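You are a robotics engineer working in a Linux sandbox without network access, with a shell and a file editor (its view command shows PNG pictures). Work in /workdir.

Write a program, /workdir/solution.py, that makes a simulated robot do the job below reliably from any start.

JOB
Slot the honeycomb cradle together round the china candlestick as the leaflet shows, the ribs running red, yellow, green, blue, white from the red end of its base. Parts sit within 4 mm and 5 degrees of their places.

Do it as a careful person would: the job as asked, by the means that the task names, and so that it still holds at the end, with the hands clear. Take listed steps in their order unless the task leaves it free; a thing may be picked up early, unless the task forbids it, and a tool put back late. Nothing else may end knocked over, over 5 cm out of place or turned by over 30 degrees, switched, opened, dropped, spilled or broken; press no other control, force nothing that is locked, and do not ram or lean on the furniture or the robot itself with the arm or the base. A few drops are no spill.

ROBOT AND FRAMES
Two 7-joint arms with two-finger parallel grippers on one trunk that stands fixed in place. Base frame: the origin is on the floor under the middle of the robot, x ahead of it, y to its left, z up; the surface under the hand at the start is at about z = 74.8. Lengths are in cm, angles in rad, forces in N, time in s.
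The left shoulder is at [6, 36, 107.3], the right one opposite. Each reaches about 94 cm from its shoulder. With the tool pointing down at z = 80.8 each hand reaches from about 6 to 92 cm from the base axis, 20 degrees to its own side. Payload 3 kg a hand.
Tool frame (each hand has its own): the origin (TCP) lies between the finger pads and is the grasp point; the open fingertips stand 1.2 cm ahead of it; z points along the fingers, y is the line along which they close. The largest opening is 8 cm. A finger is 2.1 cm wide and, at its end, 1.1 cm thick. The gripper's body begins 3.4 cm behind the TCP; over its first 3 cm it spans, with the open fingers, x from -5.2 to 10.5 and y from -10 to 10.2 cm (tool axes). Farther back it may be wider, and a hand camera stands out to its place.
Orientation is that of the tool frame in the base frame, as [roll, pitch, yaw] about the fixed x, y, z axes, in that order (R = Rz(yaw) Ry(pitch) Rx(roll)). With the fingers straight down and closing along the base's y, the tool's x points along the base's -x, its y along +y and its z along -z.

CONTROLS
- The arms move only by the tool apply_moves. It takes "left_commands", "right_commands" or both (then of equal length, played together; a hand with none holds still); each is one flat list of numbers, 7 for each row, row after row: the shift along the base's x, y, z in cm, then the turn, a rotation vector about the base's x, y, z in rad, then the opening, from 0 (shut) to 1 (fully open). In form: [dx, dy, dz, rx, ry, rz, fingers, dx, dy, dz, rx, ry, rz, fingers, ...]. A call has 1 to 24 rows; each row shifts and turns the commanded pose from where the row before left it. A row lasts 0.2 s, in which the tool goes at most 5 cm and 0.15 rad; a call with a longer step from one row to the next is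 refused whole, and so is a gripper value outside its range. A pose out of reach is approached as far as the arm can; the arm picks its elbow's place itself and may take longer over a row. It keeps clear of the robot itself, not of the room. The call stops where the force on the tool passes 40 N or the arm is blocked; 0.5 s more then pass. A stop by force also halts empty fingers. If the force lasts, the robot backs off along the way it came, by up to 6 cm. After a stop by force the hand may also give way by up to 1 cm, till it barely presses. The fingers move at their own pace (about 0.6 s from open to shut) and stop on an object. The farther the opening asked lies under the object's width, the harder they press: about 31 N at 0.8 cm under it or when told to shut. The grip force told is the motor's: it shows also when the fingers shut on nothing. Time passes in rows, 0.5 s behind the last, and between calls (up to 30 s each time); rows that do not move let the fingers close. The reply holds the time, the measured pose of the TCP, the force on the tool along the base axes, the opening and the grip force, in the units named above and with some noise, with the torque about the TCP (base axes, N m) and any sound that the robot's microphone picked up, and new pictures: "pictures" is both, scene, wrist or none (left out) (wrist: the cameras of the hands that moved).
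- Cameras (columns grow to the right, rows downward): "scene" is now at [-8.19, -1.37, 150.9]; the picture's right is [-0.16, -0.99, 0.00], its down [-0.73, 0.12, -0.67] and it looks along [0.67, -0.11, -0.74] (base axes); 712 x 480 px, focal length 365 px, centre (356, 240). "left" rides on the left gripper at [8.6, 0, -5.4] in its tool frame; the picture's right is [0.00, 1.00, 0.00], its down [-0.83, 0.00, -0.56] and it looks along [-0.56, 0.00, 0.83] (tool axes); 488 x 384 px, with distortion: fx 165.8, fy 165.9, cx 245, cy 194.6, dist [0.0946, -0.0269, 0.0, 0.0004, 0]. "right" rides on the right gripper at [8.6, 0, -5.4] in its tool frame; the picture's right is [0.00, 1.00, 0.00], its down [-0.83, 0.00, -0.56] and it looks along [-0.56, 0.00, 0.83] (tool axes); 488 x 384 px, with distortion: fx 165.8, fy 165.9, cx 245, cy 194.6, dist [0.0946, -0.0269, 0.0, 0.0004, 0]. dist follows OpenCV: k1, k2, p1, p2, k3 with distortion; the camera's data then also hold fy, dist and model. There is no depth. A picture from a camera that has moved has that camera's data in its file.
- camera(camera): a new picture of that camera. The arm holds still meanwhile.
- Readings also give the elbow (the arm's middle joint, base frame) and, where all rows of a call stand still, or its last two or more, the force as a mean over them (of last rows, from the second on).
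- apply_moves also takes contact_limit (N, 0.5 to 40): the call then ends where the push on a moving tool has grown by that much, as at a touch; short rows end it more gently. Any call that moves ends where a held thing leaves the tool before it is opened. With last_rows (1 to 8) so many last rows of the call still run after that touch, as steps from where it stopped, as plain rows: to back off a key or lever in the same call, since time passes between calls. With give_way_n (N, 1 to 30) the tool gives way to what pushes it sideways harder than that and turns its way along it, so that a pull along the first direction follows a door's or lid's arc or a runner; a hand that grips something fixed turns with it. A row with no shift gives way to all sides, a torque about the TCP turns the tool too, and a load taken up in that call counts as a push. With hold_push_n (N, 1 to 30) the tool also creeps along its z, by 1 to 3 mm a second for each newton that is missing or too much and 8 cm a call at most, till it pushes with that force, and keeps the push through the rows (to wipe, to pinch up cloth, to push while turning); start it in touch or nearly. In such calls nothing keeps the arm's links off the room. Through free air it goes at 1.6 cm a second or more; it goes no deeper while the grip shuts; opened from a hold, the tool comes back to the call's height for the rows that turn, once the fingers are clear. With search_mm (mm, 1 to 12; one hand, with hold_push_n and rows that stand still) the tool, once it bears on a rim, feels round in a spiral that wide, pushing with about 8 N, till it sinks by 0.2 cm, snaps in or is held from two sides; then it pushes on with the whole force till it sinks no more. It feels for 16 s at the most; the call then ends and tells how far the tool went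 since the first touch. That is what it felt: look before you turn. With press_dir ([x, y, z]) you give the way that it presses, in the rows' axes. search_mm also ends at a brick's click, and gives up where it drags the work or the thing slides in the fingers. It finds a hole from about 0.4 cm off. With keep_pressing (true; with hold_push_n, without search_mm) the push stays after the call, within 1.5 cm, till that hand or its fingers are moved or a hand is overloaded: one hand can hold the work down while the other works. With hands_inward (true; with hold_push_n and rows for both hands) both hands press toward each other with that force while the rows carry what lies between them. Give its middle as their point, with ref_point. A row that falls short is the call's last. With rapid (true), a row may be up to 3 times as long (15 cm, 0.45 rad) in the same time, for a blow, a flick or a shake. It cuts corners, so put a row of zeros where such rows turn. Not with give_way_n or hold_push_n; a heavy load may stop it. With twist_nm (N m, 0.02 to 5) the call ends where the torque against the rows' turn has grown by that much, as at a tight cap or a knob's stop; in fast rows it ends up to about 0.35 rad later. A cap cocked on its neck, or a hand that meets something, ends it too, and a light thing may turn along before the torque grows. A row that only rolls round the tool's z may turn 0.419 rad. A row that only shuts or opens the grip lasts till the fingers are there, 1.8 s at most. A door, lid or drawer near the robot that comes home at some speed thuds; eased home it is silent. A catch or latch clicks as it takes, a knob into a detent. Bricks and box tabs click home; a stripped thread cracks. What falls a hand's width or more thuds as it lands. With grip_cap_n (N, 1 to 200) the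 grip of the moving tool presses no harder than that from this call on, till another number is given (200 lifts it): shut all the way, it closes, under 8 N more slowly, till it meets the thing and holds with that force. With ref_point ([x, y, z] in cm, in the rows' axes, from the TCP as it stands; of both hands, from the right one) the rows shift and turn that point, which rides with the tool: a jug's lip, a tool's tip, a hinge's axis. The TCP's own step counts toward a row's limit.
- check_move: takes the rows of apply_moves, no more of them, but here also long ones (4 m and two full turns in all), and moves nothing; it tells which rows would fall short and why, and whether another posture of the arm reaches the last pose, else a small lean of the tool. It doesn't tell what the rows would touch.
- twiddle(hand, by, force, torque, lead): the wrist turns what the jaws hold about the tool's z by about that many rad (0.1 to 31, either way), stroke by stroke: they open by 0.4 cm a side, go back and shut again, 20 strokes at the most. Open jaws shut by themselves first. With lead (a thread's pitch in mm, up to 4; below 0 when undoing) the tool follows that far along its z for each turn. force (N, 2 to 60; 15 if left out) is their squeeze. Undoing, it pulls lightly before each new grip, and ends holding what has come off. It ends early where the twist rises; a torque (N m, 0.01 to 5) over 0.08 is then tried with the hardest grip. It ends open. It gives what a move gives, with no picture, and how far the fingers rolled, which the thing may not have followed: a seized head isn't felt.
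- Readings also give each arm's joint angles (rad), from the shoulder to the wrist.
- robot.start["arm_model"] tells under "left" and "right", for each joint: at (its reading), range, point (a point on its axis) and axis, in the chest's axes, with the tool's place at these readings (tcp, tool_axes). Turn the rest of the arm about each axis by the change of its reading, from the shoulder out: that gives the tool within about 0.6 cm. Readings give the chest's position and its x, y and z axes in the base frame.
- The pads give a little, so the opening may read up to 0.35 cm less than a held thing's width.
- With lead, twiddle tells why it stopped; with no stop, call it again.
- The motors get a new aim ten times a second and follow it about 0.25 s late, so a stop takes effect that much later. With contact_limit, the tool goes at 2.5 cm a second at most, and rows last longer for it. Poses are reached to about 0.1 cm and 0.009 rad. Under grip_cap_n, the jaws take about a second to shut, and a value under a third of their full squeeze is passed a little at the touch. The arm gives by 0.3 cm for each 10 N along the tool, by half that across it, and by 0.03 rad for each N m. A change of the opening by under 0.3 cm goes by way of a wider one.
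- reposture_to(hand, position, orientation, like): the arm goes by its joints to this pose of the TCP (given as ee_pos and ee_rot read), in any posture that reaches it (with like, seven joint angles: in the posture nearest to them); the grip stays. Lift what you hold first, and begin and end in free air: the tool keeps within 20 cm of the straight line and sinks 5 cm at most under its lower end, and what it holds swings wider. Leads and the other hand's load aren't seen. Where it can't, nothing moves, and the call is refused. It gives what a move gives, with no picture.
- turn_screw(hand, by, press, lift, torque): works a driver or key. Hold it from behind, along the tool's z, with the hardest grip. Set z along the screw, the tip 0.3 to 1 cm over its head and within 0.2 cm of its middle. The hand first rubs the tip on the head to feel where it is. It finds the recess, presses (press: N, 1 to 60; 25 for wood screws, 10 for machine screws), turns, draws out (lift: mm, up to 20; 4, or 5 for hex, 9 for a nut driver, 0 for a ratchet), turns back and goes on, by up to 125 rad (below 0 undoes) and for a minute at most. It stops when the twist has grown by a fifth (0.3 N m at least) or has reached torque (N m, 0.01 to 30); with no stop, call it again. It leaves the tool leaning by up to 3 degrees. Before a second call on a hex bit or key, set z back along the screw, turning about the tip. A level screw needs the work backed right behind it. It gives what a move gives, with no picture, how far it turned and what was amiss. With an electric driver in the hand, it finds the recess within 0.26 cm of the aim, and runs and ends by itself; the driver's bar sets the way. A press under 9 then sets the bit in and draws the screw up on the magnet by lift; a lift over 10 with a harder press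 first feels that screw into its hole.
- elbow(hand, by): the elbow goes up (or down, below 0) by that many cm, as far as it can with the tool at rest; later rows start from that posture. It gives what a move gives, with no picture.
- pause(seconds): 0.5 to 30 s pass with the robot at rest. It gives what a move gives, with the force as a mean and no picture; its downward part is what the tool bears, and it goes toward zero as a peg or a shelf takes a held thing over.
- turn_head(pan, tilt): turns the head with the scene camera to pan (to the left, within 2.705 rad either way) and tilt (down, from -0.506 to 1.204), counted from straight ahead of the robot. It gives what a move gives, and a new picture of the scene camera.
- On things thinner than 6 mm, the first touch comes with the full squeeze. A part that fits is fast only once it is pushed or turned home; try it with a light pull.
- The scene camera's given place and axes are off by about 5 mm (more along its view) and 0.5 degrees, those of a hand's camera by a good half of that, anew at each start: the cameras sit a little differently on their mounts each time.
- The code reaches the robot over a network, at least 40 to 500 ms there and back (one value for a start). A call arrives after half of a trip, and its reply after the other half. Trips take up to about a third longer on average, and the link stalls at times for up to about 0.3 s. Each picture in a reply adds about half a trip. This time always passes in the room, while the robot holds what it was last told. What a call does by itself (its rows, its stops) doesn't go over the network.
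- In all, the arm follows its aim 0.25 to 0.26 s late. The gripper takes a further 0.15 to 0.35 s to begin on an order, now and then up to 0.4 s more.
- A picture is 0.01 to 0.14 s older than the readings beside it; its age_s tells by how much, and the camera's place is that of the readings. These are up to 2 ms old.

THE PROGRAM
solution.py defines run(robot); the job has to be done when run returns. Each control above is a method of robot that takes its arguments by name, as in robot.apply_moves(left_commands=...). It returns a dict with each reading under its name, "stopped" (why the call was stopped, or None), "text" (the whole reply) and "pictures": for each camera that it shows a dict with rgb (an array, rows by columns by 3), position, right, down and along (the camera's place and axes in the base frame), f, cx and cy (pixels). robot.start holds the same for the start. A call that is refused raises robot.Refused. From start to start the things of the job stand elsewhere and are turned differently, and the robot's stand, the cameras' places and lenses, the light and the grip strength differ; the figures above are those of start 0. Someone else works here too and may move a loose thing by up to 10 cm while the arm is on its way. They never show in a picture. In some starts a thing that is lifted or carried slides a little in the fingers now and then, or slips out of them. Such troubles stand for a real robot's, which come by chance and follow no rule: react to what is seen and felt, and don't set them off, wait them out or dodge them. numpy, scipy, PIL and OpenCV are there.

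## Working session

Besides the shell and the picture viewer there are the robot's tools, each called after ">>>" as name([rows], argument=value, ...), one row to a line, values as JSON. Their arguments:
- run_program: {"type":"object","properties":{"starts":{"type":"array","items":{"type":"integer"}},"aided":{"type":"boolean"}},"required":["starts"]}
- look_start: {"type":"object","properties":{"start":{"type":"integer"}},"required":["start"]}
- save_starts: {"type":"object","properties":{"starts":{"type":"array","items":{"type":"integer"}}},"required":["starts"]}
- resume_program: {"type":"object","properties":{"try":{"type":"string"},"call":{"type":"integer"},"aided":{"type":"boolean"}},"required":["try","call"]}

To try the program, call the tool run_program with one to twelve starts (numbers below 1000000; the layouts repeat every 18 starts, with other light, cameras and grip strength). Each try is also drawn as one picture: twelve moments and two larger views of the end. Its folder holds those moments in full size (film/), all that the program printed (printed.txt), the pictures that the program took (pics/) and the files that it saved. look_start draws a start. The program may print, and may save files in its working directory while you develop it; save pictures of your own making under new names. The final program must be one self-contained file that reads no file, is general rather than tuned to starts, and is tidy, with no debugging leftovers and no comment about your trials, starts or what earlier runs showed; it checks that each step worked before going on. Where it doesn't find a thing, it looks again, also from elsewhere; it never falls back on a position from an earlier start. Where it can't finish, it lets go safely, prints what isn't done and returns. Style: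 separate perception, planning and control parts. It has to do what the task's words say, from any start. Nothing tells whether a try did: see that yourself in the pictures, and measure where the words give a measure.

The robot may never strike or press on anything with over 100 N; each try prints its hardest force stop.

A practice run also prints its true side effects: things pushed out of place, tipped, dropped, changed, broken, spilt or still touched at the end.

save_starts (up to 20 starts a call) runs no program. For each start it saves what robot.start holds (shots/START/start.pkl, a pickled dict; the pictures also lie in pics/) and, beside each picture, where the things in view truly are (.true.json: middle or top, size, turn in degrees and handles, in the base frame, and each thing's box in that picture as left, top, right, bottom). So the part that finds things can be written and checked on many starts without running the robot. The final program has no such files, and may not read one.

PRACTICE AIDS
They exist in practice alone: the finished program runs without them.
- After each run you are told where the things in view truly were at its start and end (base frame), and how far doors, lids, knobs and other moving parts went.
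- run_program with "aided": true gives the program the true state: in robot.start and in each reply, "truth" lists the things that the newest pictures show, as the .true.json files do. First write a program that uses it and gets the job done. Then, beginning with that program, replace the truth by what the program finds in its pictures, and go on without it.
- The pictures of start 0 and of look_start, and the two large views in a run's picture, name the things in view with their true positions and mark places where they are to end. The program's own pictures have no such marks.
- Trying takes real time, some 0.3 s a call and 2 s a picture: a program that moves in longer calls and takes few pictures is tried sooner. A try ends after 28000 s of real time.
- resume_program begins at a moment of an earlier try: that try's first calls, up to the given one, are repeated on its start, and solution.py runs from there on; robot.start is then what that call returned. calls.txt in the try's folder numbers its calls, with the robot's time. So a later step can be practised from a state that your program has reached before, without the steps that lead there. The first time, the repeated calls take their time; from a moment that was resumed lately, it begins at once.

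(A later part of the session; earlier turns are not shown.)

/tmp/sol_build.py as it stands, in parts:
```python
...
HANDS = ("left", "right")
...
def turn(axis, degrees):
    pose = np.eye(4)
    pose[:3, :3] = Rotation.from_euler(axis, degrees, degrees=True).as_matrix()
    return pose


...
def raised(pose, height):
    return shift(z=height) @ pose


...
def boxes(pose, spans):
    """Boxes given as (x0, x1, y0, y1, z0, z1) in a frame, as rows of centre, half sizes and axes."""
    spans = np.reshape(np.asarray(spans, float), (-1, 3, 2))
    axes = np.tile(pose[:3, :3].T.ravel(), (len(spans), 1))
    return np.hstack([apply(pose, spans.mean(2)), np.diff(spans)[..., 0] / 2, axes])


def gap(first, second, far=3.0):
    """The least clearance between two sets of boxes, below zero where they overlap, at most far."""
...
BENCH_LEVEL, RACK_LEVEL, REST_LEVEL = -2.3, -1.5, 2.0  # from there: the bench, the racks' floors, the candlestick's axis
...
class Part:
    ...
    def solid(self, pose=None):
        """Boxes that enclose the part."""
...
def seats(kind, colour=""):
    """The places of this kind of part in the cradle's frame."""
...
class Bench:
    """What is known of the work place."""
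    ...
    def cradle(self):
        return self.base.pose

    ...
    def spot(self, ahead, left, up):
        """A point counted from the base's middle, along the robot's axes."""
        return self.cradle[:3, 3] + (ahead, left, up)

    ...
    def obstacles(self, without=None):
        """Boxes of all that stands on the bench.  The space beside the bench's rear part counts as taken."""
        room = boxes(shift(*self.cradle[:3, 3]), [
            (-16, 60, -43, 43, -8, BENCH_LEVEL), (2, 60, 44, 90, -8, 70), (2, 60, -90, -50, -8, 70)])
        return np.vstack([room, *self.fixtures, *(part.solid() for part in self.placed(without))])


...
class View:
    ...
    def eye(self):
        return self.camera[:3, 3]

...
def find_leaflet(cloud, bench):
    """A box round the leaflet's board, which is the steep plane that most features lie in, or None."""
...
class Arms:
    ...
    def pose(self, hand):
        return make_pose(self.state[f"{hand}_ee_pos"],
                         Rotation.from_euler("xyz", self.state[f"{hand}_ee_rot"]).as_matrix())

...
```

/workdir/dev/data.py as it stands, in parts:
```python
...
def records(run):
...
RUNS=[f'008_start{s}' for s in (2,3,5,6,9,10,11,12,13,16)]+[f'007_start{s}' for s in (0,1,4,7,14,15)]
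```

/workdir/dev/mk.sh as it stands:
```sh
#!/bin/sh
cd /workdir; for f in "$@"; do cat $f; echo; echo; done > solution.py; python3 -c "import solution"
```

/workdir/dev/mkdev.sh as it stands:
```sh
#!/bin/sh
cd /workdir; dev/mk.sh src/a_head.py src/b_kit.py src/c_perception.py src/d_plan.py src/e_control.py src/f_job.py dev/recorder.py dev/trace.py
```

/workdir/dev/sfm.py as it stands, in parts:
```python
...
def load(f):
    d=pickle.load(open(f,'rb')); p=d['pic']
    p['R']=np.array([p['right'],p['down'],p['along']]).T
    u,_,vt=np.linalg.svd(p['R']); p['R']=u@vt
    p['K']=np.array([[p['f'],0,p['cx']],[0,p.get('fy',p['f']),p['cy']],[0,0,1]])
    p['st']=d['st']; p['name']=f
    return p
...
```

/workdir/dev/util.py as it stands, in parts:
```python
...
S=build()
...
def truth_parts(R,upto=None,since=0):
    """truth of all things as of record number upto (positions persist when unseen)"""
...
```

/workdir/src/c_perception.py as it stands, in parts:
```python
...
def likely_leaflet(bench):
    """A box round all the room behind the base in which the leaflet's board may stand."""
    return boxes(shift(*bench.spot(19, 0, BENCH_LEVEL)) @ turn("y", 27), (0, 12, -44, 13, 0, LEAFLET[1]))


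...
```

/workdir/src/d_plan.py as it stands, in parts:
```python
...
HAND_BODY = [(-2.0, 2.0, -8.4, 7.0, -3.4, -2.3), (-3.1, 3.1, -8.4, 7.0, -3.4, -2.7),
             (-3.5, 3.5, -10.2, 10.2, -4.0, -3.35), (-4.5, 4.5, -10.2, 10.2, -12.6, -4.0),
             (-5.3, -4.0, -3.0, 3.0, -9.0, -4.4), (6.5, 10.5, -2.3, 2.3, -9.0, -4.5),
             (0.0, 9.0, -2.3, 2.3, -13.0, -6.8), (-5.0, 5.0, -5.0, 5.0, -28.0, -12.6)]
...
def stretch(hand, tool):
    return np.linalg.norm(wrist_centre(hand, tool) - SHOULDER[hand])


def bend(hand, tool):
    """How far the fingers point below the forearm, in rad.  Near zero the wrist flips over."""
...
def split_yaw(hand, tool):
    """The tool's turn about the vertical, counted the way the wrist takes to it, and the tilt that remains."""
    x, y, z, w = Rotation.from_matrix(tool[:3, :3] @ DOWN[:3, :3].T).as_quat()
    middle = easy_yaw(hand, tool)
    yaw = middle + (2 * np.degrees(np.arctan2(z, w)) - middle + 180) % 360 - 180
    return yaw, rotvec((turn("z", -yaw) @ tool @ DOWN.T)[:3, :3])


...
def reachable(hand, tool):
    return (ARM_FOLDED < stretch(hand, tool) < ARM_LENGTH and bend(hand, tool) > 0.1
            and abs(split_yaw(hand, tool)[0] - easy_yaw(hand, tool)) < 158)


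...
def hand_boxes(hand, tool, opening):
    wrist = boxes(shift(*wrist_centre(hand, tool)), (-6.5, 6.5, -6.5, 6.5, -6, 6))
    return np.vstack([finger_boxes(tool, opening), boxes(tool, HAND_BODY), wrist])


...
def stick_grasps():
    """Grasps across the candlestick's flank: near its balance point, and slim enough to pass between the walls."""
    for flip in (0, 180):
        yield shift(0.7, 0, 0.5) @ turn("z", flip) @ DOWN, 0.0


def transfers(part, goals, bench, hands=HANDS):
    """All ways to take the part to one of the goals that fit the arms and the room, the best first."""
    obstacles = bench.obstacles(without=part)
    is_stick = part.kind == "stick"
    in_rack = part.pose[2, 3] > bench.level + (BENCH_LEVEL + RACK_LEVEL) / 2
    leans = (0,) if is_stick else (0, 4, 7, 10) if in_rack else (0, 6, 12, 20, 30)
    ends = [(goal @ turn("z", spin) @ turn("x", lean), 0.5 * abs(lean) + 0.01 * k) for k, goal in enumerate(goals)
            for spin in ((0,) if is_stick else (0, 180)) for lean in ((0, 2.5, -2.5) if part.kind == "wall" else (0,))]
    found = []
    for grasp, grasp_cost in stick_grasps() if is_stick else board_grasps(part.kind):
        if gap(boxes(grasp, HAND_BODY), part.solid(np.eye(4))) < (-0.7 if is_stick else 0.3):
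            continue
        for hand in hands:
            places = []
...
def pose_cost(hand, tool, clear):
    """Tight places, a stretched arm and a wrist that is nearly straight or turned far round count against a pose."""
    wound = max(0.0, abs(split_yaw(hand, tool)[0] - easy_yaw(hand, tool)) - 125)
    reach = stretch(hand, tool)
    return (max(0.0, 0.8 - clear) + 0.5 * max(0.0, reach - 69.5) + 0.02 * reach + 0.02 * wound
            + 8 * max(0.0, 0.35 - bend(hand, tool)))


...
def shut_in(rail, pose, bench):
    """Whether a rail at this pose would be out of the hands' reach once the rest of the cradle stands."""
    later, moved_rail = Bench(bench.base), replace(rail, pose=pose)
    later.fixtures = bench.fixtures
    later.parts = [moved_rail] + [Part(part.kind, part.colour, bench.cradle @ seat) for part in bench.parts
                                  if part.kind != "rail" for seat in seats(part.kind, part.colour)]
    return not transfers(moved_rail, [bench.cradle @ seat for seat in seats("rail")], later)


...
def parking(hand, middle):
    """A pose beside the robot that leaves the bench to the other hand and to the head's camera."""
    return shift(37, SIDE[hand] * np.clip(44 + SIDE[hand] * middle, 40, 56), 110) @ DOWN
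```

```bash
cd /workdir; python3 - <<'E'
import re
s=open('src/d_plan.py').read()
s=s.replace("and bend(hand, tool) > 0.1\n","and bend(hand, tool) > -0.8\n")
s=s.replace("+ 8 * max(0.0, 0.35 - bend(hand, tool)))","+ 4 * max(0.0, 0.35 - bend(hand, tool)))")
open('src/d_plan.py','w').write(s)
E
cat > dev/t3.py <<'E'
import sys,time; sys.path.insert(0,'/workdir/dev')
from util import *
from sol import *
cal=pickle.load(open('/workdir/dev/cal.pkl','rb'))
run='008_start16'
R=records(run); n=max(k for k,r in enumerate(R) if r['tag']=='survey')+1; P=truth_parts(R,n)
B=Bench([p for p in P if p.kind=='base'][0]);B.parts=[p for p in P if p.kind!='base']; B.fixtures=[find_leaflet(np.vstack([cal[run,h][1] for h in HANDS]),B)]
st=[p for p in P if p.kind=='stick'][0]
print(st.pose, B.fixtures)
for G,_ in stick_grasps():
  for h in HANDS:
    t=st.pose@G; g=B.cradle@seats('stick')[0]@G
    print(h,split_yaw(h,t)[0],stretch(h,t),bend(h,t),reachable(h,t),stretch(h,raised(t,12)),reachable(h,g),reachable(h,raised(g,10)),gap(boxes(G,HAND_BODY),st.solid(np.eye(4))),[round(gap(np.vstack([hand_boxes(h,raised(t,u),5.9) for u in (0,3,6,10)]),o[None]),2) for o in B.obstacles(st)])
E
python3 dev/t3.py
```

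```text
[[  0.    1.    0.   81.5]
 [ -1.    0.    0.  -26.7]
 [  0.    0.    1.   78.3]
 [  0.    0.    0.    1. ]] [array([[ 94.39, -12.02,  84.96,   1.6 ,  21.5 ,  13.5 ,   0.86,   0.03,  -0.5 ,  -0.04,   1.  ,   0.  ,   0.5 ,   0.02,   0.86]])]
left -89.99999999999999 90.12725390812577 1.2741436272328721 False 89.88727327614167 True True -0.10000000000000053 [3.0, 3.0, 3.0, -0.32, 3.0, 3.0, 3.0, 3.0, 2.15, 1.1, 3.0, 3.0, 3.0, 2.8, 3.0, 3.0, 3.0, 1.4, 3.0, 3.0, 1.1]
right -90.0 67.63946539719437 0.9274557685838503 True 67.31936778682828 False False -0.10000000000000053 [3.0, 3.0, 3.0, -0.32, 3.0, 3.0, 3.0, 3.0, 2.15, 1.1, 3.0, 3.0, 3.0, 2.8, 3.0, 3.0, 3.0, 1.4, 3.0, 3.0, 1.1]
left 90.0 90.12725390812578 1.2741436272328723 False 89.88727327614167 False False -0.09999999999999964 [3.0, 3.0, 3.0, -0.32, 3.0, 3.0, 3.0, 3.0, 2.15, 1.1, 3.0, 3.0, 3.0, 2.8, 3.0, 3.0, 3.0, 1.4, 3.0, 3.0, 1.1]
right 90.0 67.63946539719437 0.9274557685838503 True 67.31936778682828 True True -0.09999999999999964 [3.0, 3.0, 3.0, -0.32, 3.0, 3.0, 3.0, 3.0, 2.15, 1.1, 3.0, 3.0, 3.0, 2.8, 3.0, 3.0, 3.0, 1.4, 3.0, 3.0, 1.1]
```

```bash
cd /workdir; cat > dev/t3.py <<'E'
import sys,time; sys.path.insert(0,'/workdir/dev')
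from util import *
from sol import *
cal=pickle.load(open('/workdir/dev/cal.pkl','rb'))
for run in RUNS:
    if (run,'left') not in cal: continue
    R=records(run); n=max(k for k,r in enumerate(R) if r['tag']=='survey')+1; P=truth_parts(R,n)
    B=Bench([p for p in P if p.kind=='base'][0]);B.parts=[p for p in P if p.kind!='base']
    S.DEBUG=True; print(run,B.cradle[:3,3],end=' '); find_leaflet(np.vstack([cal[run,h][1] for h in HANDS]),B)
E
python3 dev/t3.py; sed -n 223,252p runs/008_start16/dev.txt | cut -c1-200; python3 - <<'E'
import json
for s in (0,3,16,11):
    for t in json.load(open(f'/workdir/shots/{s}/pics/000_scene.true.json')) if 1 else []:
        if not any(k in t['name'] for k in ('rib','wall','rail')): print(s,{k:v for k,v in t.items() if k!='box'})
E
```

```text
008_start2 [63.3 -9.5 76.3] 363 395 foot [ 86.66 -18.19  74.  ] normal [ 0.86  0.08 -0.5 ] span 37.44661659705189 ends [85.61 -6.23 74.  ] [ 88.88 -43.54  74.  ]
008_start3 [58.3  0.5 76.3] 343 373 foot [81.18 -8.55 74.  ] normal [ 0.86  0.07 -0.5 ] span 36.606430703759834 ends [80.28  2.26 74.  ] [ 83.3  -34.22  74.  ]
008_start5 [58.3 -9.5 76.3] 510 550 foot [ 79.8  -15.16  74.  ] normal [ 0.86 -0.05 -0.5 ] span 37.083956496047975 ends [80.45 -3.98 74.  ] [ 78.31 -41.    74.  ]
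008_start6 [63.3  0.5 76.3] 316 370 foot [87.2  -8.13 74.  ] normal [ 0.86 -0.07 -0.5 ] span 37.406829842751144 ends [88.12  3.4  74.  ] [ 85.15 -33.89  74.  ]
008_start9 [68.3 -9.5 76.3] 218 260 foot [ 90.48 -18.15  74.  ] normal [ 0.86 -0.02 -0.51] span 36.537595136759535 ends [90.74 -5.48 74.  ] [ 89.99 -42.01  74.  ]
008_start10 [63.3  0.5 76.3] 435 497 foot [84.72 -5.22 74.  ] normal [ 0.88  0.07 -0.48] span 39.07652563473627 ends [83.83  6.74 74.  ] [ 86.73 -32.23  74.  ]
008_start11 [43.3  0.5 76.3] 395 453 foot [64.45 -7.83 74.  ] normal [ 0.87  0.09 -0.49] span 37.219718627443854 ends [63.44  2.2  74.  ] [ 67.18 -34.83  74.  ]
008_start12 [68.3 -9.5 76.3] 367 408 foot [ 94.25 -10.42  74.  ] normal [ 0.86  0.03 -0.5 ] span 36.64870827410653 ends [93.67  6.55 74.  ] [ 94.91 -30.07  74.  ]
008_start13 [58.3 -9.5 76.3] 399 437 foot [ 82.68 -17.05  74.  ] normal [ 0.86  0.08 -0.51] span 37.568172602347126 ends [81.52 -4.66 74.  ] [ 85.01 -42.06  74.  ]
008_start16 [68.3  0.5 76.3] 552 604 foot [86.11 -4.8  74.  ] normal [ 0.86  0.03 -0.5 ] span 36.99779890304146 ends [85.7   6.17 74.  ] [ 87.06 -30.8   74.  ]
007_start0 [58.3 -9.5 76.3] 626 681 foot [ 81.02 -23.94  74.  ] normal [ 0.87 -0.07 -0.49] span 37.48987513357599 ends [82.59 -5.12 74.  ] [ 79.48 -42.48  74.  ]
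007_start1 [ 68.3 -14.5  76.3] 470 513 foot [ 93.   -22.65  74.  ] normal [ 0.86  0.03 -0.51] span 36.98188814983749 ends [92.41 -6.1  74.  ] [ 93.74 -43.06  74.  ]
007_start4 [68.3 -4.5 76.3] 813 882 foot [ 87.98 -16.22  74.  ] normal [ 0.86  0.11 -0.5 ] span 36.71752414473548 ends [86.11 -1.   74.  ] [ 90.58 -37.45  74.  ]
007_start7 [68.3 -9.5 76.3] 795 839 foot [ 88.89 -19.04  74.  ] normal [ 0.86 -0.09 -0.5 ] span 38.01246535764862 ends [90.81 -0.31 74.  ] [ 86.93 -38.13  74.  ]
007_start14 [ 63.3 -14.5  76.3] 761 798 foot [ 82.77 -26.3   74.  ] normal [ 0.87 -0.   -0.5 ] span 37.903856788540764 ends [82.81 -7.83 74.  ] [ 82.71 -45.73  74.  ]
007_start15 [63.3 -4.5 76.3] 297 314 foot [88.61 -9.49 74.  ] normal [ 0.87 -0.04 -0.49] span 36.67738208242266 ends [89.47  7.91 74.  ] [ 87.66 -28.72  74.  ]
===== candlestick
   before candlestick off [0. 0. 0.] yaw -9.0 -90 tilt 90 z [75.4, 81.2] 
  #276 387.5 l park n24 [36.94, 44.28, 109.98] F [-1.4, -0.3, 0.9] [0.07, 0.01, 0.0] w 7.94 0.1 q [ 2.6 -0.6  1.5  0.4] 
  #277 388.6 l park n2 [36.96, 44.32, 109.97] F [-0.12, 0.21, -0.31] [-0.01, 0.01, 0.01] w 7.94 0.0 q [ 2.6 -0.6  1.5  0.4] 
   plan right of 1 at [0.2 0.  0.5] z [-0.  0. -1.] yaw 90 90 lean [0. 0.] [0. 0.] cost 2.6 stretch 67.7 63.5
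  #280 395.0 r inspect n24 [73.74, -22.72, 86.04] F [-0.2, 0.1, 0.3] [-0.01, 0.02, 0.01] w 8.0 0.0 q [ 1.9 -1.1  0.  -2. ] 
  #281 396.1 r inspect n2 [73.73, -22.73, 86.04] F [0.23, -0.2, -0.19] [-0.01, -0.01, 0.02] w 8.0 0.0 q [ 1.9 -1.1  0.  -2. ] 
  #284 398.4 r inspect n5 [73.98, -30.71, 85.86] F [-0.21, -0.46, -0.07] [0.04, 0.0, 0.0] w 8.0 0.1 q [ 1.9 -1.1 -0.  -2.1] 
   inspect candlestick off [0. 0. 0.] yaw -9.0 -90 tilt 90 z [75.4, 81.2] 
  #287 403.4 r pre n16 [81.51, -26.87, 83.82] F [0.4, -0.1, -0.8] [0.0, -0.02, 0.01] w 6.1 0.1 q [ 1.2 -0.2  1.  -1.4] 
   pre candlestick off [0. 0. 0.] yaw -9.0 -90 tilt 90 z [75.4, 81.2] 
  #289 406.6 r down n11 [81.51, -26.83, 78.81] F [-0.2, -0.1, 0.6] [0.01, 0.0, 0.02] w 6.1 0.1 q [ 1.2 -0.2  0.9 -1.4] 
   left 0.07
  #290 408.8 r grip n3 [81.51, -26.87, 78.8] F [0.18, 0.08, 0.06] [0.0, -0.04, 0.02] w 4.51 39.7 q [ 1.2 -0.2  0.9 -1.4] 
   held candlestick off [-0.01 -0.03  0.  ] yaw -8.0 -90 tilt 90 z [75.4, 81.2] 
  #292 410.9 r lift n5 [81.44, -26.88, 81.31] F [-0.4, -0.4, -2.9] [-0.1, 0.04, -0.02] w 4.51 40.0 q [ 1.2 -0.2  1.  -1.4] 
   lift left 0.07
   lifted candlestick off [-0.04 -0.02 -0.01] yaw -82.0 -90 tilt 90 z [77.9, 83.7] 
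  #295 416.7 r carry n21 [68.37, 0.24, 90.41] F [0.1, 0.0, -2.2] [-0.07, -0.01, 0.05] w 4.51 40.3 q [ 1.4 -0.2  1.  -0.9] 
  #296 418.1 r carry n3 [68.26, 0.32, 90.58] F [-0.17, 0.41, -2.47] [-0.05, -0.04, 0.02] w 4.51 40.0 q [ 1.5 -0.2  1.  -0.9] 
   hover candlestick off [-0.06 -0.02  0.02] yaw -78.0 -90 tilt 90 z [87.1, 93.0] 
  #298 423.5 r insert n23 [68.35, 0.33, 83.1] F [0.1, -0.4, -1.4] [-0.08, 0.11, 0.01] w 4.51 40.2 q [ 1.4 -0.2  0.9 -0.9] stopped in row 22 (right hand): the force on the tool changed by as much as wa
   above seat 1.3
   in candlestick off [-0.05 -0.03 -0.  ] yaw -90.0 -90 tilt 89 z [79.6, 85.6] 
  #300 425.3 r release n3 [68.35, 0.33, 83.11] F [0.14, -0.13, -0.47] [0.02, -0.04, 0.02] w 4.9 0.2 q [ 1.4 -0.2  0.9 -0.9] 
  #301 427.6 r clear n8 [68.27, 0.37, 92.8] F [-0.4, 0.3, -0.8] [0.01, 0.03, 0.02] w 4.9 0.0 q [ 1.4 -0.2  1.  -0.9] 
  #303 432.5 r verify n16 [60.84, 4.58, 88.89] F [0.09, -0.03, -0.05] [-0.02, 0.04, 0.01] w 8.01 0.0 q [ 1.9 -1.2  0.5 -1.5] 
  #306 434.8 r verify n5 [60.51, -3.53, 88.93] F [-0.23, -0.51, -0.07] [0.02, -0.02, -0.02] w 8.01 0.0 q [ 2.1 -1.3  0.3 -1.5] 
   RESULT candlestick off [ 0.1 -0.6  0. ] yaw -80.0 -90 tilt 89 z [78.3, 84.3] !!!
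===== red upper ribTraceback (most recent call last):
  File "<stdin>", line 4, in <module>
  File "<stdin>", line 4, in <genexpr>
TypeError: string indices must be integers, not 'str'
```

```bash
cd /workdir; python3 - <<'E'
s=open('src/d_plan.py').read()
s=s.replace("leans = (0,) if is_stick else","leans = (0, 8, 16) if is_stick else")
s=s.replace('''    return not transfers(moved_rail, [bench.cradle @ seat for seat in seats("rail")], later)''','''    ways = transfers(moved_rail, [bench.cradle @ seat for seat in seats("rail")], later)
    return len(ways) < 8 or ways[0].cost > 11''')
s=s.replace("would be out of the hands' reach once","would be hard for the hands to reach once")
open('src/d_plan.py','w').write(s)
s=open('src/c_perception.py').read()
s=s.replace('bench.spot(19, 0, BENCH_LEVEL)) @ turn("y", 27), (0, 12, -44, 13','bench.spot(17, 0, BENCH_LEVEL)) @ turn("y", 29), (0, 12, -44, 18')
open('src/c_perception.py','w').write(s)
E
(python3 dev/plantest.py 008_start3 008_start16 008_start6 007_start0 > /tmp/p1.txt 2>&1 &  python3 dev/plantest.py 007_start1 007_start4 008_start10 008_start11 > /tmp/p2.txt 2>&1; wait); cat /tmp/p1.txt /tmp/p2.txt | cut -c1-190
```

```text
008_start3 [58.3  0.5 76.3]
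   left [(0, 5, 0, 22), (0, 3, 0, 0), (0, 3, -30, 0), (0, 3, -70, 10), (0, 3, -90, 22), (0, 3, -135, 22), (0, 3, -120, 34), (0, 3, -180, 22), (0, 3, -170, 22), (0, 3, -150, 10)] 3s
   right [(0, 3, 0, 22), (0, 3, 0, 0), (0, 3, 30, 0), (0, 3, 70, 10), (0, 3, 90, 22), (0, 3, 135, 22), (0, 3, 120, 34), (0, 3, 180, 22), (0, 3, 170, 22), (0, 3, 150, 10)] 6s
   side wall l 0 of 715 at -2.2 tilt 0 yaw -90 -90 lean 0 cost 4.4 bend 0.81 0.76 t 6 1 3 17
   side wall l 0 of 1237 at -2.2 tilt 0 yaw -90 -90 lean 0 cost 2.8 bend 0.88 0.6 t 7 1 3 20
   red lower rib l 0 of 106 at 7.2 tilt 28 yaw 0 0 lean 0 cost 7.9 bend 1.24 1.4 t 3 0 5 11
   yellow lower rib r 0 of 126 at -7.2 tilt 28 yaw 180 180 lean 0 cost 9.9 bend 0.85 0.04 t 3 1 3 17
   green lower rib r 0 of 441 at -7.2 tilt 28 yaw 180 180 lean 0 cost 7.5 bend 0.37 -0.06 t 3 1 3 17
   blue lower rib r 0 of 192 at -7.2 tilt 28 yaw 180 0 lean 0 cost 9.2 bend 0.67 1.46 t 3 1 3 17
   white lower rib r 0 of 529 at -7.2 tilt 28 yaw 180 0 lean 0 cost 7.5 bend 0.55 1.4 t 3 1 3 17
   candlestick r 0 of 4 at 0.7 tilt 0 yaw 90 90 lean 0 cost 2.3 bend 0.65 0.64 t 0 0 5 14
   red upper rib r 0 of 128 at 0.0 tilt 0 yaw 0 0 lean 0 cost 3.6 bend 0.4 0.84 t 4 0 5 11
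   yellow upper rib r 0 of 402 at 0.0 tilt 0 yaw 0 0 lean 0 cost 3.5 bend 0.38 0.78 t 4 0 5 11
   green upper rib r 0 of 676 at 0.0 tilt 0 yaw 0 0 lean 0 cost 3.4 bend 0.39 0.73 t 4 0 5 11
   blue upper rib l 0 of 682 at -7.2 tilt 22 yaw -180 -180 lean 0 cost 6.1 bend 0.44 0.22 t 5 1 3 17
   white upper rib r 0 of 1401 at 0.0 tilt 0 yaw 0 0 lean 0 cost 1.9 bend 0.37 0.64 t 5 0 5 11
   top rail l 0 of 319 at 5.5 tilt 10 yaw -174 -90 lean 0 cost 7.5 bend 0.04 1.02 t 4 0 5 11
   top rail l 0 of 48 at 10.6 tilt 35 yaw -106 -90 lean 0 cost 9.2 bend 0.95 0.27 t 4 1 3 17
008_start16 [68.3  0.5 76.3]
   left [(0, 3, 0, 22), (0, 3, 0, 0), (0, 3, -30, 0), (0, 3, -70, 10), (0, 3, -90, 22), (0, 3, -135, 22), (0, 3, -150, 34), (0, 3, -180, 22), (0, 3, -170, 22), (0, 3, -150, 10)] 3s
   right [(0, 3, 0, 22), (0, 3, 0, 0), (0, 3, 30, 0), (0, 3, 70, 10), (0, 3, 90, 22), (0, 3, 135, 22), (0, 3, 150, 34), (0, 3, 180, 22), (0, 3, 170, 22), (0, 3, 150, 10)] 5s
   side wall l 0 of 221 at -2.2 tilt 0 yaw -90 -90 lean 4 cost 5.4 bend 0.98 0.98 t 4 1 3 17
   side wall l 0 of 126 at -2.2 tilt 0 yaw -90 -90 lean 10 cost 5.3 bend 0.87 0.75 t 4 1 3 20
   red lower rib r 0 of 54 at -7.2 tilt 28 yaw 180 180 lean 0 cost 8.4 bend 0.58 0.22 t 2 1 3 17
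   yellow lower rib l 0 of 54 at -7.2 tilt 28 yaw -180 -180 lean 0 cost 11.7 bend -0.36 -0.03 t 2 0 5 11
   green lower rib r 0 of 284 at -7.2 tilt 28 yaw 180 180 lean 0 cost 7.4 bend 0.47 0.04 t 2 1 3 17
   blue lower rib l 0 of 70 at 7.2 tilt 28 yaw 0 -180 lean 0 cost 10.1 bend 1.56 0.11 t 1 1 3 17
   white lower rib l 0 of 296 at 7.2 tilt 28 yaw 0 -180 lean 0 cost 8.4 bend 1.56 0.19 t 2 1 3 17
   candlestick r 0 of 1 at 0.7 tilt 0 yaw 90 90 lean 8 cost 4.9 bend 0.68 0.83 t 0 1 3 17
   red upper rib r 0 of 80 at 0.0 tilt 0 yaw 0 0 lean 0 cost 3.9 bend 0.57 1.06 t 4 0 5 11
   yellow upper rib r 0 of 220 at 0.0 tilt 0 yaw 0 0 lean 0 cost 3.8 bend 0.55 0.98 t 3 0 5 11
   green upper rib r 0 of 352 at 0.0 tilt 0 yaw 0 0 lean 0 cost 3.8 bend 0.56 0.91 t 4 0 5 11
   blue upper rib l 0 of 431 at -7.2 tilt 22 yaw -180 -180 lean 0 cost 5.9 bend 0.56 0.32 t 5 1 3 17
   white upper rib r 0 of 756 at 0.0 tilt 0 yaw 0 0 lean 0 cost 2.2 bend 0.55 0.8 t 5 0 5 11
   top rail l 0 of 52 at -2.6 tilt 0 yaw -90 -90 lean 0 cost 5.2 bend 0.84 0.95 t 4 1 3 17
   top rail l 0 of 80 at -2.6 tilt 0 yaw -90 -90 lean 0 cost 3.7 bend 0.94 0.82 t 3 1 3 17
008_start6 [63.3  0.5 76.3]
   left [(0, 5, 0, 22), (0, 3, 0, 0), (0, 3, -30, 0), (0, 3, -70, 10), (0, 3, -90, 22), (0, 3, -135, 22), (0, 3, -180, 22), (0, 3, -180, 22), (0, 3, -170, 22), (0, 3, -150, 10)] 4s
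   right [(0, 3, 0, 22), (0, 3, 0, 0), (0, 3, 30, 0), (0, 3, 70, 10), (0, 3, 90, 22), (0, 3, 135, 22), (0, 3, 180, 22), (0, 3, 180, 22), (0, 3, 170, 22), (0, 3, 150, 10)] 8s
   stage 2
   top rail l 0 of 19 at -5.5 tilt 10 yaw 89 -90 lean 0 cost 6.7 bend 0.93 0.37 t 6 0 3 11
   side wall l 0 of 512 at -2.2 tilt 0 yaw -90 -90 lean 0 cost 4.6 bend 0.95 0.85 t 6 1 3 17
   side wall l 0 of 648 at -2.2 tilt 0 yaw -90 -90 lean 0 cost 3.0 bend 1.06 0.67 t 6 1 3 20
   red lower rib r 0 of 82 at -7.2 tilt 28 yaw 180 180 lean 0 cost 8.5 bend 0.51 0.16 t 2 1 3 17
   yellow lower rib l 0 of 56 at -7.2 tilt 28 yaw -180 -180 lean 0 cost 12.1 bend -0.46 -0.1 t 2 0 5 11
   green lower rib r 0 of 281 at -7.2 tilt 28 yaw 180 180 lean 0 cost 7.5 bend 0.41 -0.01 t 2 0 3 17
   blue lower rib l 0 of 118 at 7.2 tilt 28 yaw 0 -180 lean 0 cost 9.9 bend 1.36 0.06 t 2 1 3 17
   white lower rib r 0 of 370 at -7.2 tilt 28 yaw 180 180 lean 0 cost 8.0 bend 0.61 -0.16 t 2 1 3 17
   candlestick r 0 of 3 at 0.7 tilt 0 yaw 90 90 lean 0 cost 2.4 bend 0.77 0.73 t 0 0 5 14
   red upper rib r 0 of 98 at 0.0 tilt 0 yaw 0 0 lean 0 cost 3.7 bend 0.48 0.93 t 4 0 5 11
   yellow upper rib r 0 of 268 at 0.0 tilt 0 yaw 0 0 lean 0 cost 3.7 bend 0.46 0.87 t 3 0 5 11
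   green upper rib r 0 of 482 at 0.0 tilt 0 yaw 0 0 lean 0 cost 3.6 bend 0.47 0.81 t 4 0 5 11
   blue upper rib l 0 of 464 at -7.2 tilt 22 yaw -180 -180 lean 0 cost 6.0 bend 0.49 0.27 t 6 1 3 17
   white upper rib r 0 of 1048 at 0.0 tilt 0 yaw 0 0 lean 0 cost 2.0 bend 0.45 0.71 t 5 0 5 11
   top rail l 0 of 511 at -2.6 tilt 0 yaw -90 -90 lean 0 cost 3.6 bend 0.25 0.9 t 7 0 5 11
   top rail l 0 of 112 at -2.6 tilt 0 yaw -90 -90 lean 0 cost 3.8 bend 0.7 0.74 t 4 1 3 17
007_start0 [58.3 -9.5 76.3]
   left [(0, 5, 0, 22), (0, 3, 0, 0), (0, 3, -30, 0), (0, 3, -70, 10), (0, 3, -90, 22), (0, 3, -135, 22), (0, 3, -150, 34), (0, 3, -180, 22), (0, 3, -170, 22), (0, 3, -150, 10)] 3s
   right [(0, 3, 0, 22), (0, 3, 0, 0), (0, 3, 30, 0), (0, 3, 70, 10), (0, 3, 90, 22), (0, 3, 135, 22), (0, 3, 120, 34), (0, 3, 150, 22), (0, 3, 170, 22), (0, 3, 150, 10)] 6s
   side wall l 0 of 385 at -2.2 tilt 0 yaw -90 -90 lean 0 cost 4.6 bend 0.86 0.88 t 4 1 3 17
   side wall l 0 of 828 at -2.2 tilt 0 yaw -90 -90 lean 0 cost 3.0 bend 0.93 0.71 t 5 1 3 20
   red lower rib l 0 of 96 at 7.2 tilt 28 yaw 0 0 lean 0 cost 8.5 bend 1.28 1.55 t 2 0 5 11
   yellow lower rib r 0 of 184 at -7.2 tilt 28 yaw 180 0 lean 0 cost 9.1 bend 0.46 1.45 t 2 1 3 17
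   green lower rib r 0 of 427 at -7.2 tilt 28 yaw 180 0 lean 0 cost 8.1 bend 0.14 1.39 t 2 1 3 17
   blue lower rib r 0 of 196 at -7.2 tilt 28 yaw 180 0 lean 0 cost 8.9 bend 0.37 1.36 t 1 1 3 17
   white lower rib l 0 of 447 at 7.2 tilt 28 yaw 0 -180 lean 0 cost 7.4 bend 1.26 0.31 t 2 1 3 17
   candlestick r 0 of 3 at 0.7 tilt 0 yaw 90 90 lean 0 cost 2.1 bend 0.64 0.55 t 0 0 5 14
   red upper rib r 0 of 128 at 0.0 tilt 0 yaw 0 0 lean 0 cost 3.4 bend 0.38 0.72 t 3 0 5 11
   yellow upper rib r 0 of 490 at 0.0 tilt 0 yaw 0 0 lean 0 cost 3.4 bend 0.39 0.67 t 3 0 5 11
   green upper rib r 0 of 544 at 0.0 tilt 0 yaw 0 0 lean 0 cost 3.3 bend 0.38 0.64 t 3 0 5 11
   blue upper rib l 0 of 638 at -7.2 tilt 22 yaw -180 -180 lean 0 cost 5.9 bend 0.73 0.4 t 4 0 3 17
   white upper rib r 0 of 1052 at 0.0 tilt 0 yaw 0 0 lean 0 cost 1.8 bend 0.37 0.57 t 3 0 5 11
   top rail l 0 of 123 at -2.6 tilt 0 yaw -90 -90 lean 0 cost 3.6 bend 0.69 0.86 t 2 0 5 11
   top rail l 0 of 33 at 10.6 tilt 10 yaw -74 -90 lean 6 cost 9.6 bend 0.85 0.55 t 2 1 3 17
007_start1 [ 68.3 -14.5  76.3]
   left [(0, 5, 0, 22), (0, 3, 0, 0), (0, 3, -180, 22), (0, 3, -160, 10), (0, 3, -90, 22), (0, 3, -135, 22), (0, 3, -150, 34), (0, 3, -180, 22), (0, 3, -200, 22), (0, 3, -150, 10)] 4s
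   right [(0, 3, 0, 22), (0, 3, 0, 0), (0, 3, 30, 0), (0, 3, 70, 10), (0, 3, 90, 22), (0, 3, 135, 22), (0, 3, 120, 34), (0, 3, 180, 22), (0, 3, 170, 22), (0, 3, 150, 10)] 7s
   side wall l 0 of 23 at -6.8 tilt 0 yaw -90 -90 lean 7 cost 8.9 bend 0.93 1.11 t 3 1 3 17
   side wall l 0 of 6 at -6.8 tilt 0 yaw -90 -90 lean 10 cost 7.4 bend 0.97 0.88 t 4 1 3 20
   red lower rib r 0 of 52 at -7.2 tilt 28 yaw 180 180 lean 0 cost 9.6 bend 0.2 -0.04 t 2 1 3 17
   yellow lower rib r 0 of 132 at -7.2 tilt 28 yaw 180 180 lean 0 cost 9.4 bend 0.43 -0.1 t 2 1 3 17
   green lower rib l 0 of 336 at -7.2 tilt 28 yaw -180 -180 lean 0 cost 8.0 bend -0.13 0.31 t 2 0 5 11
   blue lower rib r 0 of 138 at -7.2 tilt 28 yaw 180 180 lean 0 cost 9.7 bend 0.34 -0.21 t 2 1 3 17
   white lower rib l 0 of 264 at -7.2 tilt 28 yaw -180 -180 lean 0 cost 8.3 bend -0.22 0.55 t 2 0 5 11
   candlestick r 0 of 3 at 0.7 tilt 0 yaw 90 90 lean 0 cost 2.5 bend 0.92 0.69 t 0 1 5 14
   red upper rib r 0 of 52 at 0.0 tilt 0 yaw 0 0 lean 0 cost 3.7 bend 0.55 0.84 t 3 0 5 11
   yellow upper rib r 0 of 274 at 0.0 tilt 0 yaw 0 0 lean 0 cost 3.7 bend 0.58 0.8 t 3 0 5 11
   green upper rib r 0 of 292 at 0.0 tilt 0 yaw 0 0 lean 0 cost 3.7 bend 0.56 0.77 t 3 0 5 11
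   blue upper rib r 0 of 209 at -7.2 tilt 0 yaw 0 0 lean 10 cost 7.6 bend 0.44 0.62 t 4 0 5 11
   white upper rib r 0 of 776 at 0.0 tilt 0 yaw 0 0 lean 0 cost 2.2 bend 0.56 0.71 t 4 0 5 11
   top rail l 0 of 10 at -5.5 tilt 10 yaw -90 -90 lean 0 cost 7.5 bend 0.84 0.98 t 2 1 3 17
   top rail l 0 of 21 at -2.6 tilt 0 yaw -90 -90 lean 0 cost 4.8 bend 1.1 1.05 t 2 1 3 17
007_start4 [68.3 -4.5 76.3]
   left [(0, 5, 0, 22), (0, 3, 0, 0), (0, 3, -150, 10), (0, 3, -100, 10), (0, 3, -90, 22), (0, 3, -135, 22), (0, 3, -150, 34), (0, 3, -180, 22), (0, 3, -170, 22), (0, 3, -150, 10)] 3s
   right [(0, 3, 0, 22), (0, 3, 0, 0), (0, 3, 30, 0), (0, 3, 70, 10), (0, 3, 90, 22), (0, 3, 135, 22), (0, 3, 150, 34), (0, 3, 180, 22), (0, 3, 170, 22), (0, 3, 150, 10)] 5s
   side wall l 0 of 77 at -2.2 tilt 0 yaw -90 -90 lean 4 cost 5.6 bend 1.01 1.06 t 3 1 3 17
   side wall l 0 of 72 at -2.2 tilt 0 yaw -90 -90 lean 10 cost 5.6 bend 0.9 0.8 t 3 1 3 20
   red lower rib r 0 of 46 at -7.2 tilt 28 yaw 180 180 lean 0 cost 8.6 bend 0.43 0.12 t 1 1 3 17
   yellow lower rib r 0 of 74 at -7.2 tilt 35 yaw 180 180 lean 0 cost 11.0 bend 0.68 -0.11 t 1 1 3 17
   green lower rib r 0 of 312 at -7.2 tilt 28 yaw 180 180 lean 0 cost 7.6 bend 0.34 -0.04 t 2 1 3 17
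   blue lower rib r 0 of 124 at -7.2 tilt 28 yaw 180 180 lean 0 cost 9.4 bend 0.65 -0.09 t 1 1 3 17
   white lower rib r 0 of 320 at -7.2 tilt 28 yaw 180 180 lean 0 cost 8.1 bend 0.52 -0.16 t 2 1 3 17
   candlestick r 0 of 2 at 0.7 tilt 0 yaw 90 90 lean 0 cost 2.6 bend 0.91 0.77 t 0 0 5 14
   red upper rib r 0 of 62 at 0.0 tilt 0 yaw 0 0 lean 0 cost 3.8 bend 0.56 0.97 t 3 0 5 11
   yellow upper rib r 0 of 240 at 0.0 tilt 0 yaw 0 0 lean 0 cost 3.8 bend 0.55 0.9 t 3 0 5 11
   green upper rib r 0 of 272 at 0.0 tilt 0 yaw 0 0 lean 0 cost 3.7 bend 0.55 0.85 t 3 0 5 11
   blue upper rib l 0 of 409 at -7.2 tilt 22 yaw -180 -180 lean 0 cost 6.0 bend 0.73 0.4 t 4 1 3 17
   white upper rib r 0 of 672 at 0.0 tilt 0 yaw 0 0 lean 0 cost 2.2 bend 0.54 0.76 t 4 0 5 11
   top rail l 0 of 32 at -2.6 tilt 0 yaw -90 -90 lean 0 cost 5.3 bend 0.86 1.02 t 3 1 3 17
   top rail l 0 of 68 at -2.6 tilt 0 yaw -90 -90 lean 0 cost 3.8 bend 0.97 0.88 t 3 1 3 17
008_start10 [63.3  0.5 76.3]
   left [(0, 5, 0, 22), (0, 3, 0, 0), (0, 3, -30, 0), (0, 3, -70, 10), (0, 3, -90, 22), (0, 3, -135, 22), (0, 3, -180, 22), (0, 3, -180, 22), (0, 3, -170, 22), (0, 3, -150, 10)] 3s
   right [(0, 3, 0, 22), (0, 3, 0, 0), (0, 3, 30, 0), (0, 3, 70, 10), (0, 3, 90, 22), (0, 3, 135, 22), (0, 3, 180, 22), (0, 3, 180, 22), (0, 3, 170, 22), (0, 3, 150, 10)] 7s
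   side wall l 0 of 498 at -2.2 tilt 0 yaw -90 -90 lean 0 cost 4.6 bend 0.95 0.85 t 7 1 3 17
   side wall l 0 of 504 at -2.2 tilt 0 yaw -90 -90 lean 0 cost 3.0 bend 1.06 0.67 t 7 1 3 20
   red lower rib r 0 of 82 at -7.2 tilt 28 yaw 180 180 lean 0 cost 8.5 bend 0.51 0.16 t 3 1 3 17
   yellow lower rib l 0 of 56 at -7.2 tilt 28 yaw -180 -180 lean 0 cost 12.1 bend -0.46 -0.1 t 2 0 5 11
   green lower rib r 0 of 287 at -7.2 tilt 28 yaw 180 180 lean 0 cost 7.5 bend 0.41 -0.01 t 3 1 3 17
   blue lower rib l 0 of 118 at 7.2 tilt 28 yaw 0 -180 lean 0 cost 9.9 bend 1.36 0.06 t 3 1 3 17
   white lower rib r 0 of 367 at -7.2 tilt 28 yaw 180 180 lean 0 cost 8.0 bend 0.61 -0.16 t 3 1 3 17
   candlestick r 0 of 3 at 0.7 tilt 0 yaw 90 90 lean 0 cost 2.4 bend 0.77 0.73 t 0 1 5 14
   red upper rib r 0 of 98 at 0.0 tilt 0 yaw 0 0 lean 0 cost 3.7 bend 0.48 0.93 t 5 0 5 11
   yellow upper rib r 0 of 268 at 0.0 tilt 0 yaw 0 0 lean 0 cost 3.7 bend 0.46 0.87 t 4 0 5 11
   green upper rib r 0 of 482 at 0.0 tilt 0 yaw 0 0 lean 0 cost 3.6 bend 0.47 0.81 t 6 0 5 11
   blue upper rib l 0 of 464 at -7.2 tilt 22 yaw -180 -180 lean 0 cost 6.0 bend 0.49 0.27 t 6 1 3 17
   white upper rib r 0 of 1048 at 0.0 tilt 0 yaw 0 0 lean 0 cost 2.0 bend 0.45 0.71 t 6 0 5 11
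   top rail l 0 of 52 at -2.6 tilt 0 yaw -90 -90 lean 0 cost 5.0 bend 0.7 0.84 t 5 1 3 17
   top rail l 0 of 116 at -2.6 tilt 0 yaw -90 -90 lean 0 cost 3.5 bend 0.78 0.74 t 5 1 3 17
008_start11 [43.3  0.5 76.3]
   left [(0, 5, 0, 22), (0, 3, 0, 0), (0, 3, -30, 0), (0, 3, -70, 10), (0, 3, -90, 22), (0, 3, -135, 22), (0, 3, -120, 34), (0, 3, -150, 22), (0, 3, -170, 22), (0, 3, -150, 10)] 3s
   right [(0, 5, 0, 22), (0, 3, 0, 0), (0, 3, 30, 0), (0, 3, 70, 10), (0, 3, 90, 22), (0, 3, 135, 22), (0, 3, 120, 34), (0, 3, 150, 22), (0, 3, 170, 22), (0, 3, 150, 10)] 6s
   side wall l 0 of 849 at -2.2 tilt 0 yaw -90 -90 lean 0 cost 3.9 bend 0.53 0.55 t 8 1 3 17
   side wall l 0 of 1866 at -2.2 tilt 0 yaw -90 -90 lean 0 cost 2.3 bend 0.57 0.43 t 11 1 3 20
   red lower rib l 0 of 72 at 7.2 tilt 28 yaw 0 0 lean 0 cost 7.3 bend 0.95 1.06 t 2 0 5 11
   yellow lower rib r 0 of 132 at -7.2 tilt 28 yaw 180 180 lean 0 cost 8.9 bend 0.69 -0.0 t 3 1 3 17
   green lower rib r 0 of 303 at -7.2 tilt 28 yaw 180 0 lean 0 cost 7.2 bend 0.34 1.11 t 3 1 3 17
   blue lower rib l 0 of 224 at 7.2 tilt 28 yaw 0 0 lean 0 cost 7.5 bend 0.95 1.15 t 3 0 5 11
   white lower rib l 0 of 416 at 7.2 tilt 28 yaw 0 0 lean 0 cost 6.0 bend 0.94 1.19 t 2 0 5 11
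   candlestick r 0 of 4 at 0.7 tilt 0 yaw 90 90 lean 0 cost 1.7 bend 0.37 0.44 t 0 0 5 14
   red upper rib l 0 of 144 at 0.0 tilt 0 yaw 0 0 lean 0 cost 3.5 bend 0.77 0.47 t 3 1 3 17
   yellow upper rib r 0 of 532 at 0.0 tilt 0 yaw 0 0 lean 0 cost 3.8 bend 0.15 0.59 t 3 0 5 11
   green upper rib l 0 of 676 at 0.0 tilt 0 yaw 0 0 lean 0 cost 3.6 bend 0.84 0.54 t 4 1 3 17
   blue upper rib l 0 of 594 at -7.2 tilt 22 yaw -180 -180 lean 0 cost 5.9 bend 0.37 0.18 t 4 0 3 17
   white upper rib r 0 of 1329 at 0.0 tilt 0 yaw 0 0 lean 0 cost 2.2 bend 0.13 0.46 t 4 0 5 11
   top rail l 0 of 139 at -2.6 tilt 0 yaw -90 -90 lean 0 cost 3.3 bend 0.3 0.56 t 4 1 3 17
   top rail l 0 of 144 at 2.6 tilt 0 yaw -89 -90 lean 0 cost 3.2 bend 0.8 0.51 t 3 1 5 17
```

```bash
cd /workdir; sed -i 's/40, 56), 110) @ DOWN/40, 56), 114) @ DOWN/' src/d_plan.py; dev/mkdev.sh; wc -l solution.py
```

```text
1582 solution.py
```

>>> run_program(starts=[3,16], aided=true)

```text
start 3: the program ran to its end; ended at 833 s after 552 calls; force stops 0; side effects: none; picture: runs/009_start3/film.png
truly, at the start (base frame, cm): slotted side wall middle [75.5, 26.5, 79.4], turned -90.0 degrees; slotted top rail middle [74.5, 0.7, 75.8], turned 74.0 degrees; slotted side wall middle [78.6, 26.5, 79.4], turned -90.0 degrees; slotted top rail middle [60.9, 39.9, 75.8], turned -174.0 degrees; red-taped lower rib middle [56.5, 25.7, 77.3], turned 0.0 degrees; yellow-taped lower rib middle [56.5, 35.6, 77.3], turned 0.0 degrees; green-taped lower rib middle [56.5, 22.4, 77.3], turned 0.0 degrees; blue-taped lower rib middle [56.5, 32.3, 77.3], turned 0.0 degrees; white-taped lower rib middle [56.5, 29.0, 77.3], turned 0.0 degrees; red-taped upper rib middle [56.5, -24.7, 77.4], turned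 0.0 degrees; yellow-taped upper rib middle [56.5, -34.6, 77.4], turned 0.0 degrees; green-taped upper rib middle [56.5, -28.0, 77.4], turned 0.0 degrees; blue-taped upper rib middle [56.5, -21.4, 77.4], turned 0.0 degrees; white-taped upper rib middle [56.5, -31.3, 77.4], turned 0.0 degrees; china candlestick middle [71.5, -26.7, 78.3], turned -9.0 degrees; cradle base middle [58.3, 0.5, 76.3], turned -90.0 degrees
truly, at the end (base frame, cm): slotted side wall middle [53.4, 0.5, 80.9], turned -90.0 degrees; slotted top rail middle [61.2, 0.4, 86.1], turned 90.0 degrees; slotted side wall middle [63.4, 0.5, 80.9], turned -90.0 degrees; slotted top rail middle [55.6, 0.4, 86.1], turned -90.0 degrees; red-taped lower rib middle [58.4, 9.5, 78.8], turned 0.0 degrees; yellow-taped lower rib middle [58.4, 5.0, 78.8], turned 0.0 degrees; green-taped lower rib middle [58.4, 0.5, 78.8], turned 0.0 degrees; blue-taped lower rib middle [58.4, -4.0, 78.8], turned -180.0 degrees; white-taped lower rib middle [58.4, -8.5, 78.8], turned -180.0 degrees; red-taped upper rib middle [58.3, 9.5, 83.9], turned 0.0 degrees; yellow-taped upper rib middle [58.4, 5.0, 83.9], turned 0.0 degrees; green-taped upper rib middle [58.4, 0.5, 83.9], turned 0.0 degrees; blue-taped upper rib middle [58.4, -4.1, 83.9], turned 0.0 degrees; white-taped upper rib middle [58.5, -8.5, 83.9], turned 0.0 degrees; china candlestick middle [58.4, 0.3, 81.2], turned -6.0 degrees
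[('correct', 'red lower rib'), ('correct', 'red lower rib'), ('correct', 'red lower rib'), ('correct', 'white lower rib')] ['The cradle stands round the candlestick.\n'] 552 calls 210 s cpu

start 16: the program ran to its end; ended at 937 s after 556 calls; force stops 0; side effects: none; picture: runs/009_start16/film.png
truly, at the start (base frame, cm): slotted side wall middle [85.5, 26.5, 79.4], turned -90.0 degrees; slotted top rail middle [79.3, 26.5, 76.6], turned -90.0 degrees; slotted side wall middle [88.6, 26.5, 79.4], turned -90.0 degrees; slotted top rail middle [82.4, 26.5, 76.6], turned -90.0 degrees; red-taped lower rib middle [66.5, 25.7, 77.3], turned 0.0 degrees; yellow-taped lower rib middle [66.5, 35.6, 77.3], turned 0.0 degrees; green-taped lower rib middle [66.5, 22.4, 77.3], turned 0.0 degrees; blue-taped lower rib middle [66.5, 32.3, 77.3], turned 0.0 degrees; white-taped lower rib middle [66.5, 29.0, 77.3], turned 0.0 degrees; red-taped upper rib middle [66.5, -24.7, 77.4], turned 0.0 degrees; yellow-taped upper rib middle [66.5, -34.6, 77.4], turned 0.0 degrees; green-taped upper rib middle [66.5, -28.0, 77.4], turned 0.0 degrees; blue-taped upper rib middle [66.5, -21.4, 77.4], turned 0.0 degrees; white-taped upper rib middle [66.5, -31.3, 77.4], turned 0.0 degrees; china candlestick middle [81.5, -26.7, 78.3], turned -9.0 degrees; cradle base middle [68.3, 0.5, 76.3], turned -90.0 degrees
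truly, at the end (base frame, cm): slotted side wall middle [63.4, 0.5, 80.9], turned -90.0 degrees; slotted top rail middle [65.6, 0.5, 86.1], turned -90.0 degrees; slotted side wall middle [73.4, 0.5, 80.9], turned -90.0 degrees; slotted top rail middle [71.2, 0.4, 86.1], turned -90.0 degrees; red-taped lower rib middle [68.4, 9.5, 78.8], turned 0.0 degrees; yellow-taped lower rib middle [68.4, 5.0, 78.8], turned 0.0 degrees; green-taped lower rib middle [68.4, 0.5, 78.8], turned 0.0 degrees; blue-taped lower rib middle [68.4, -4.0, 78.8], turned -180.0 degrees; white-taped lower rib middle [68.4, -8.5, 78.8], turned 180.0 degrees; red-taped upper rib middle [68.4, 9.5, 83.9], turned 0.0 degrees; yellow-taped upper rib middle [68.4, 5.0, 83.9], turned 0.0 degrees; green-taped upper rib middle [68.4, 0.5, 83.9], turned 0.0 degrees; blue-taped upper rib middle [68.4, -4.0, 83.9], turned 0.0 degrees; white-taped upper rib middle [68.4, -8.5, 83.9], turned 0.0 degrees; china candlestick middle [68.4, 0.3, 81.2], turned -179.0 degrees
[('correct', 'red lower rib'), ('correct', 'red lower rib'), ('correct', 'green lower rib'), ('correct', 'candlestick')] ['The cradle stands round the candlestick.\n'] 556 calls 187 s cpu
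```

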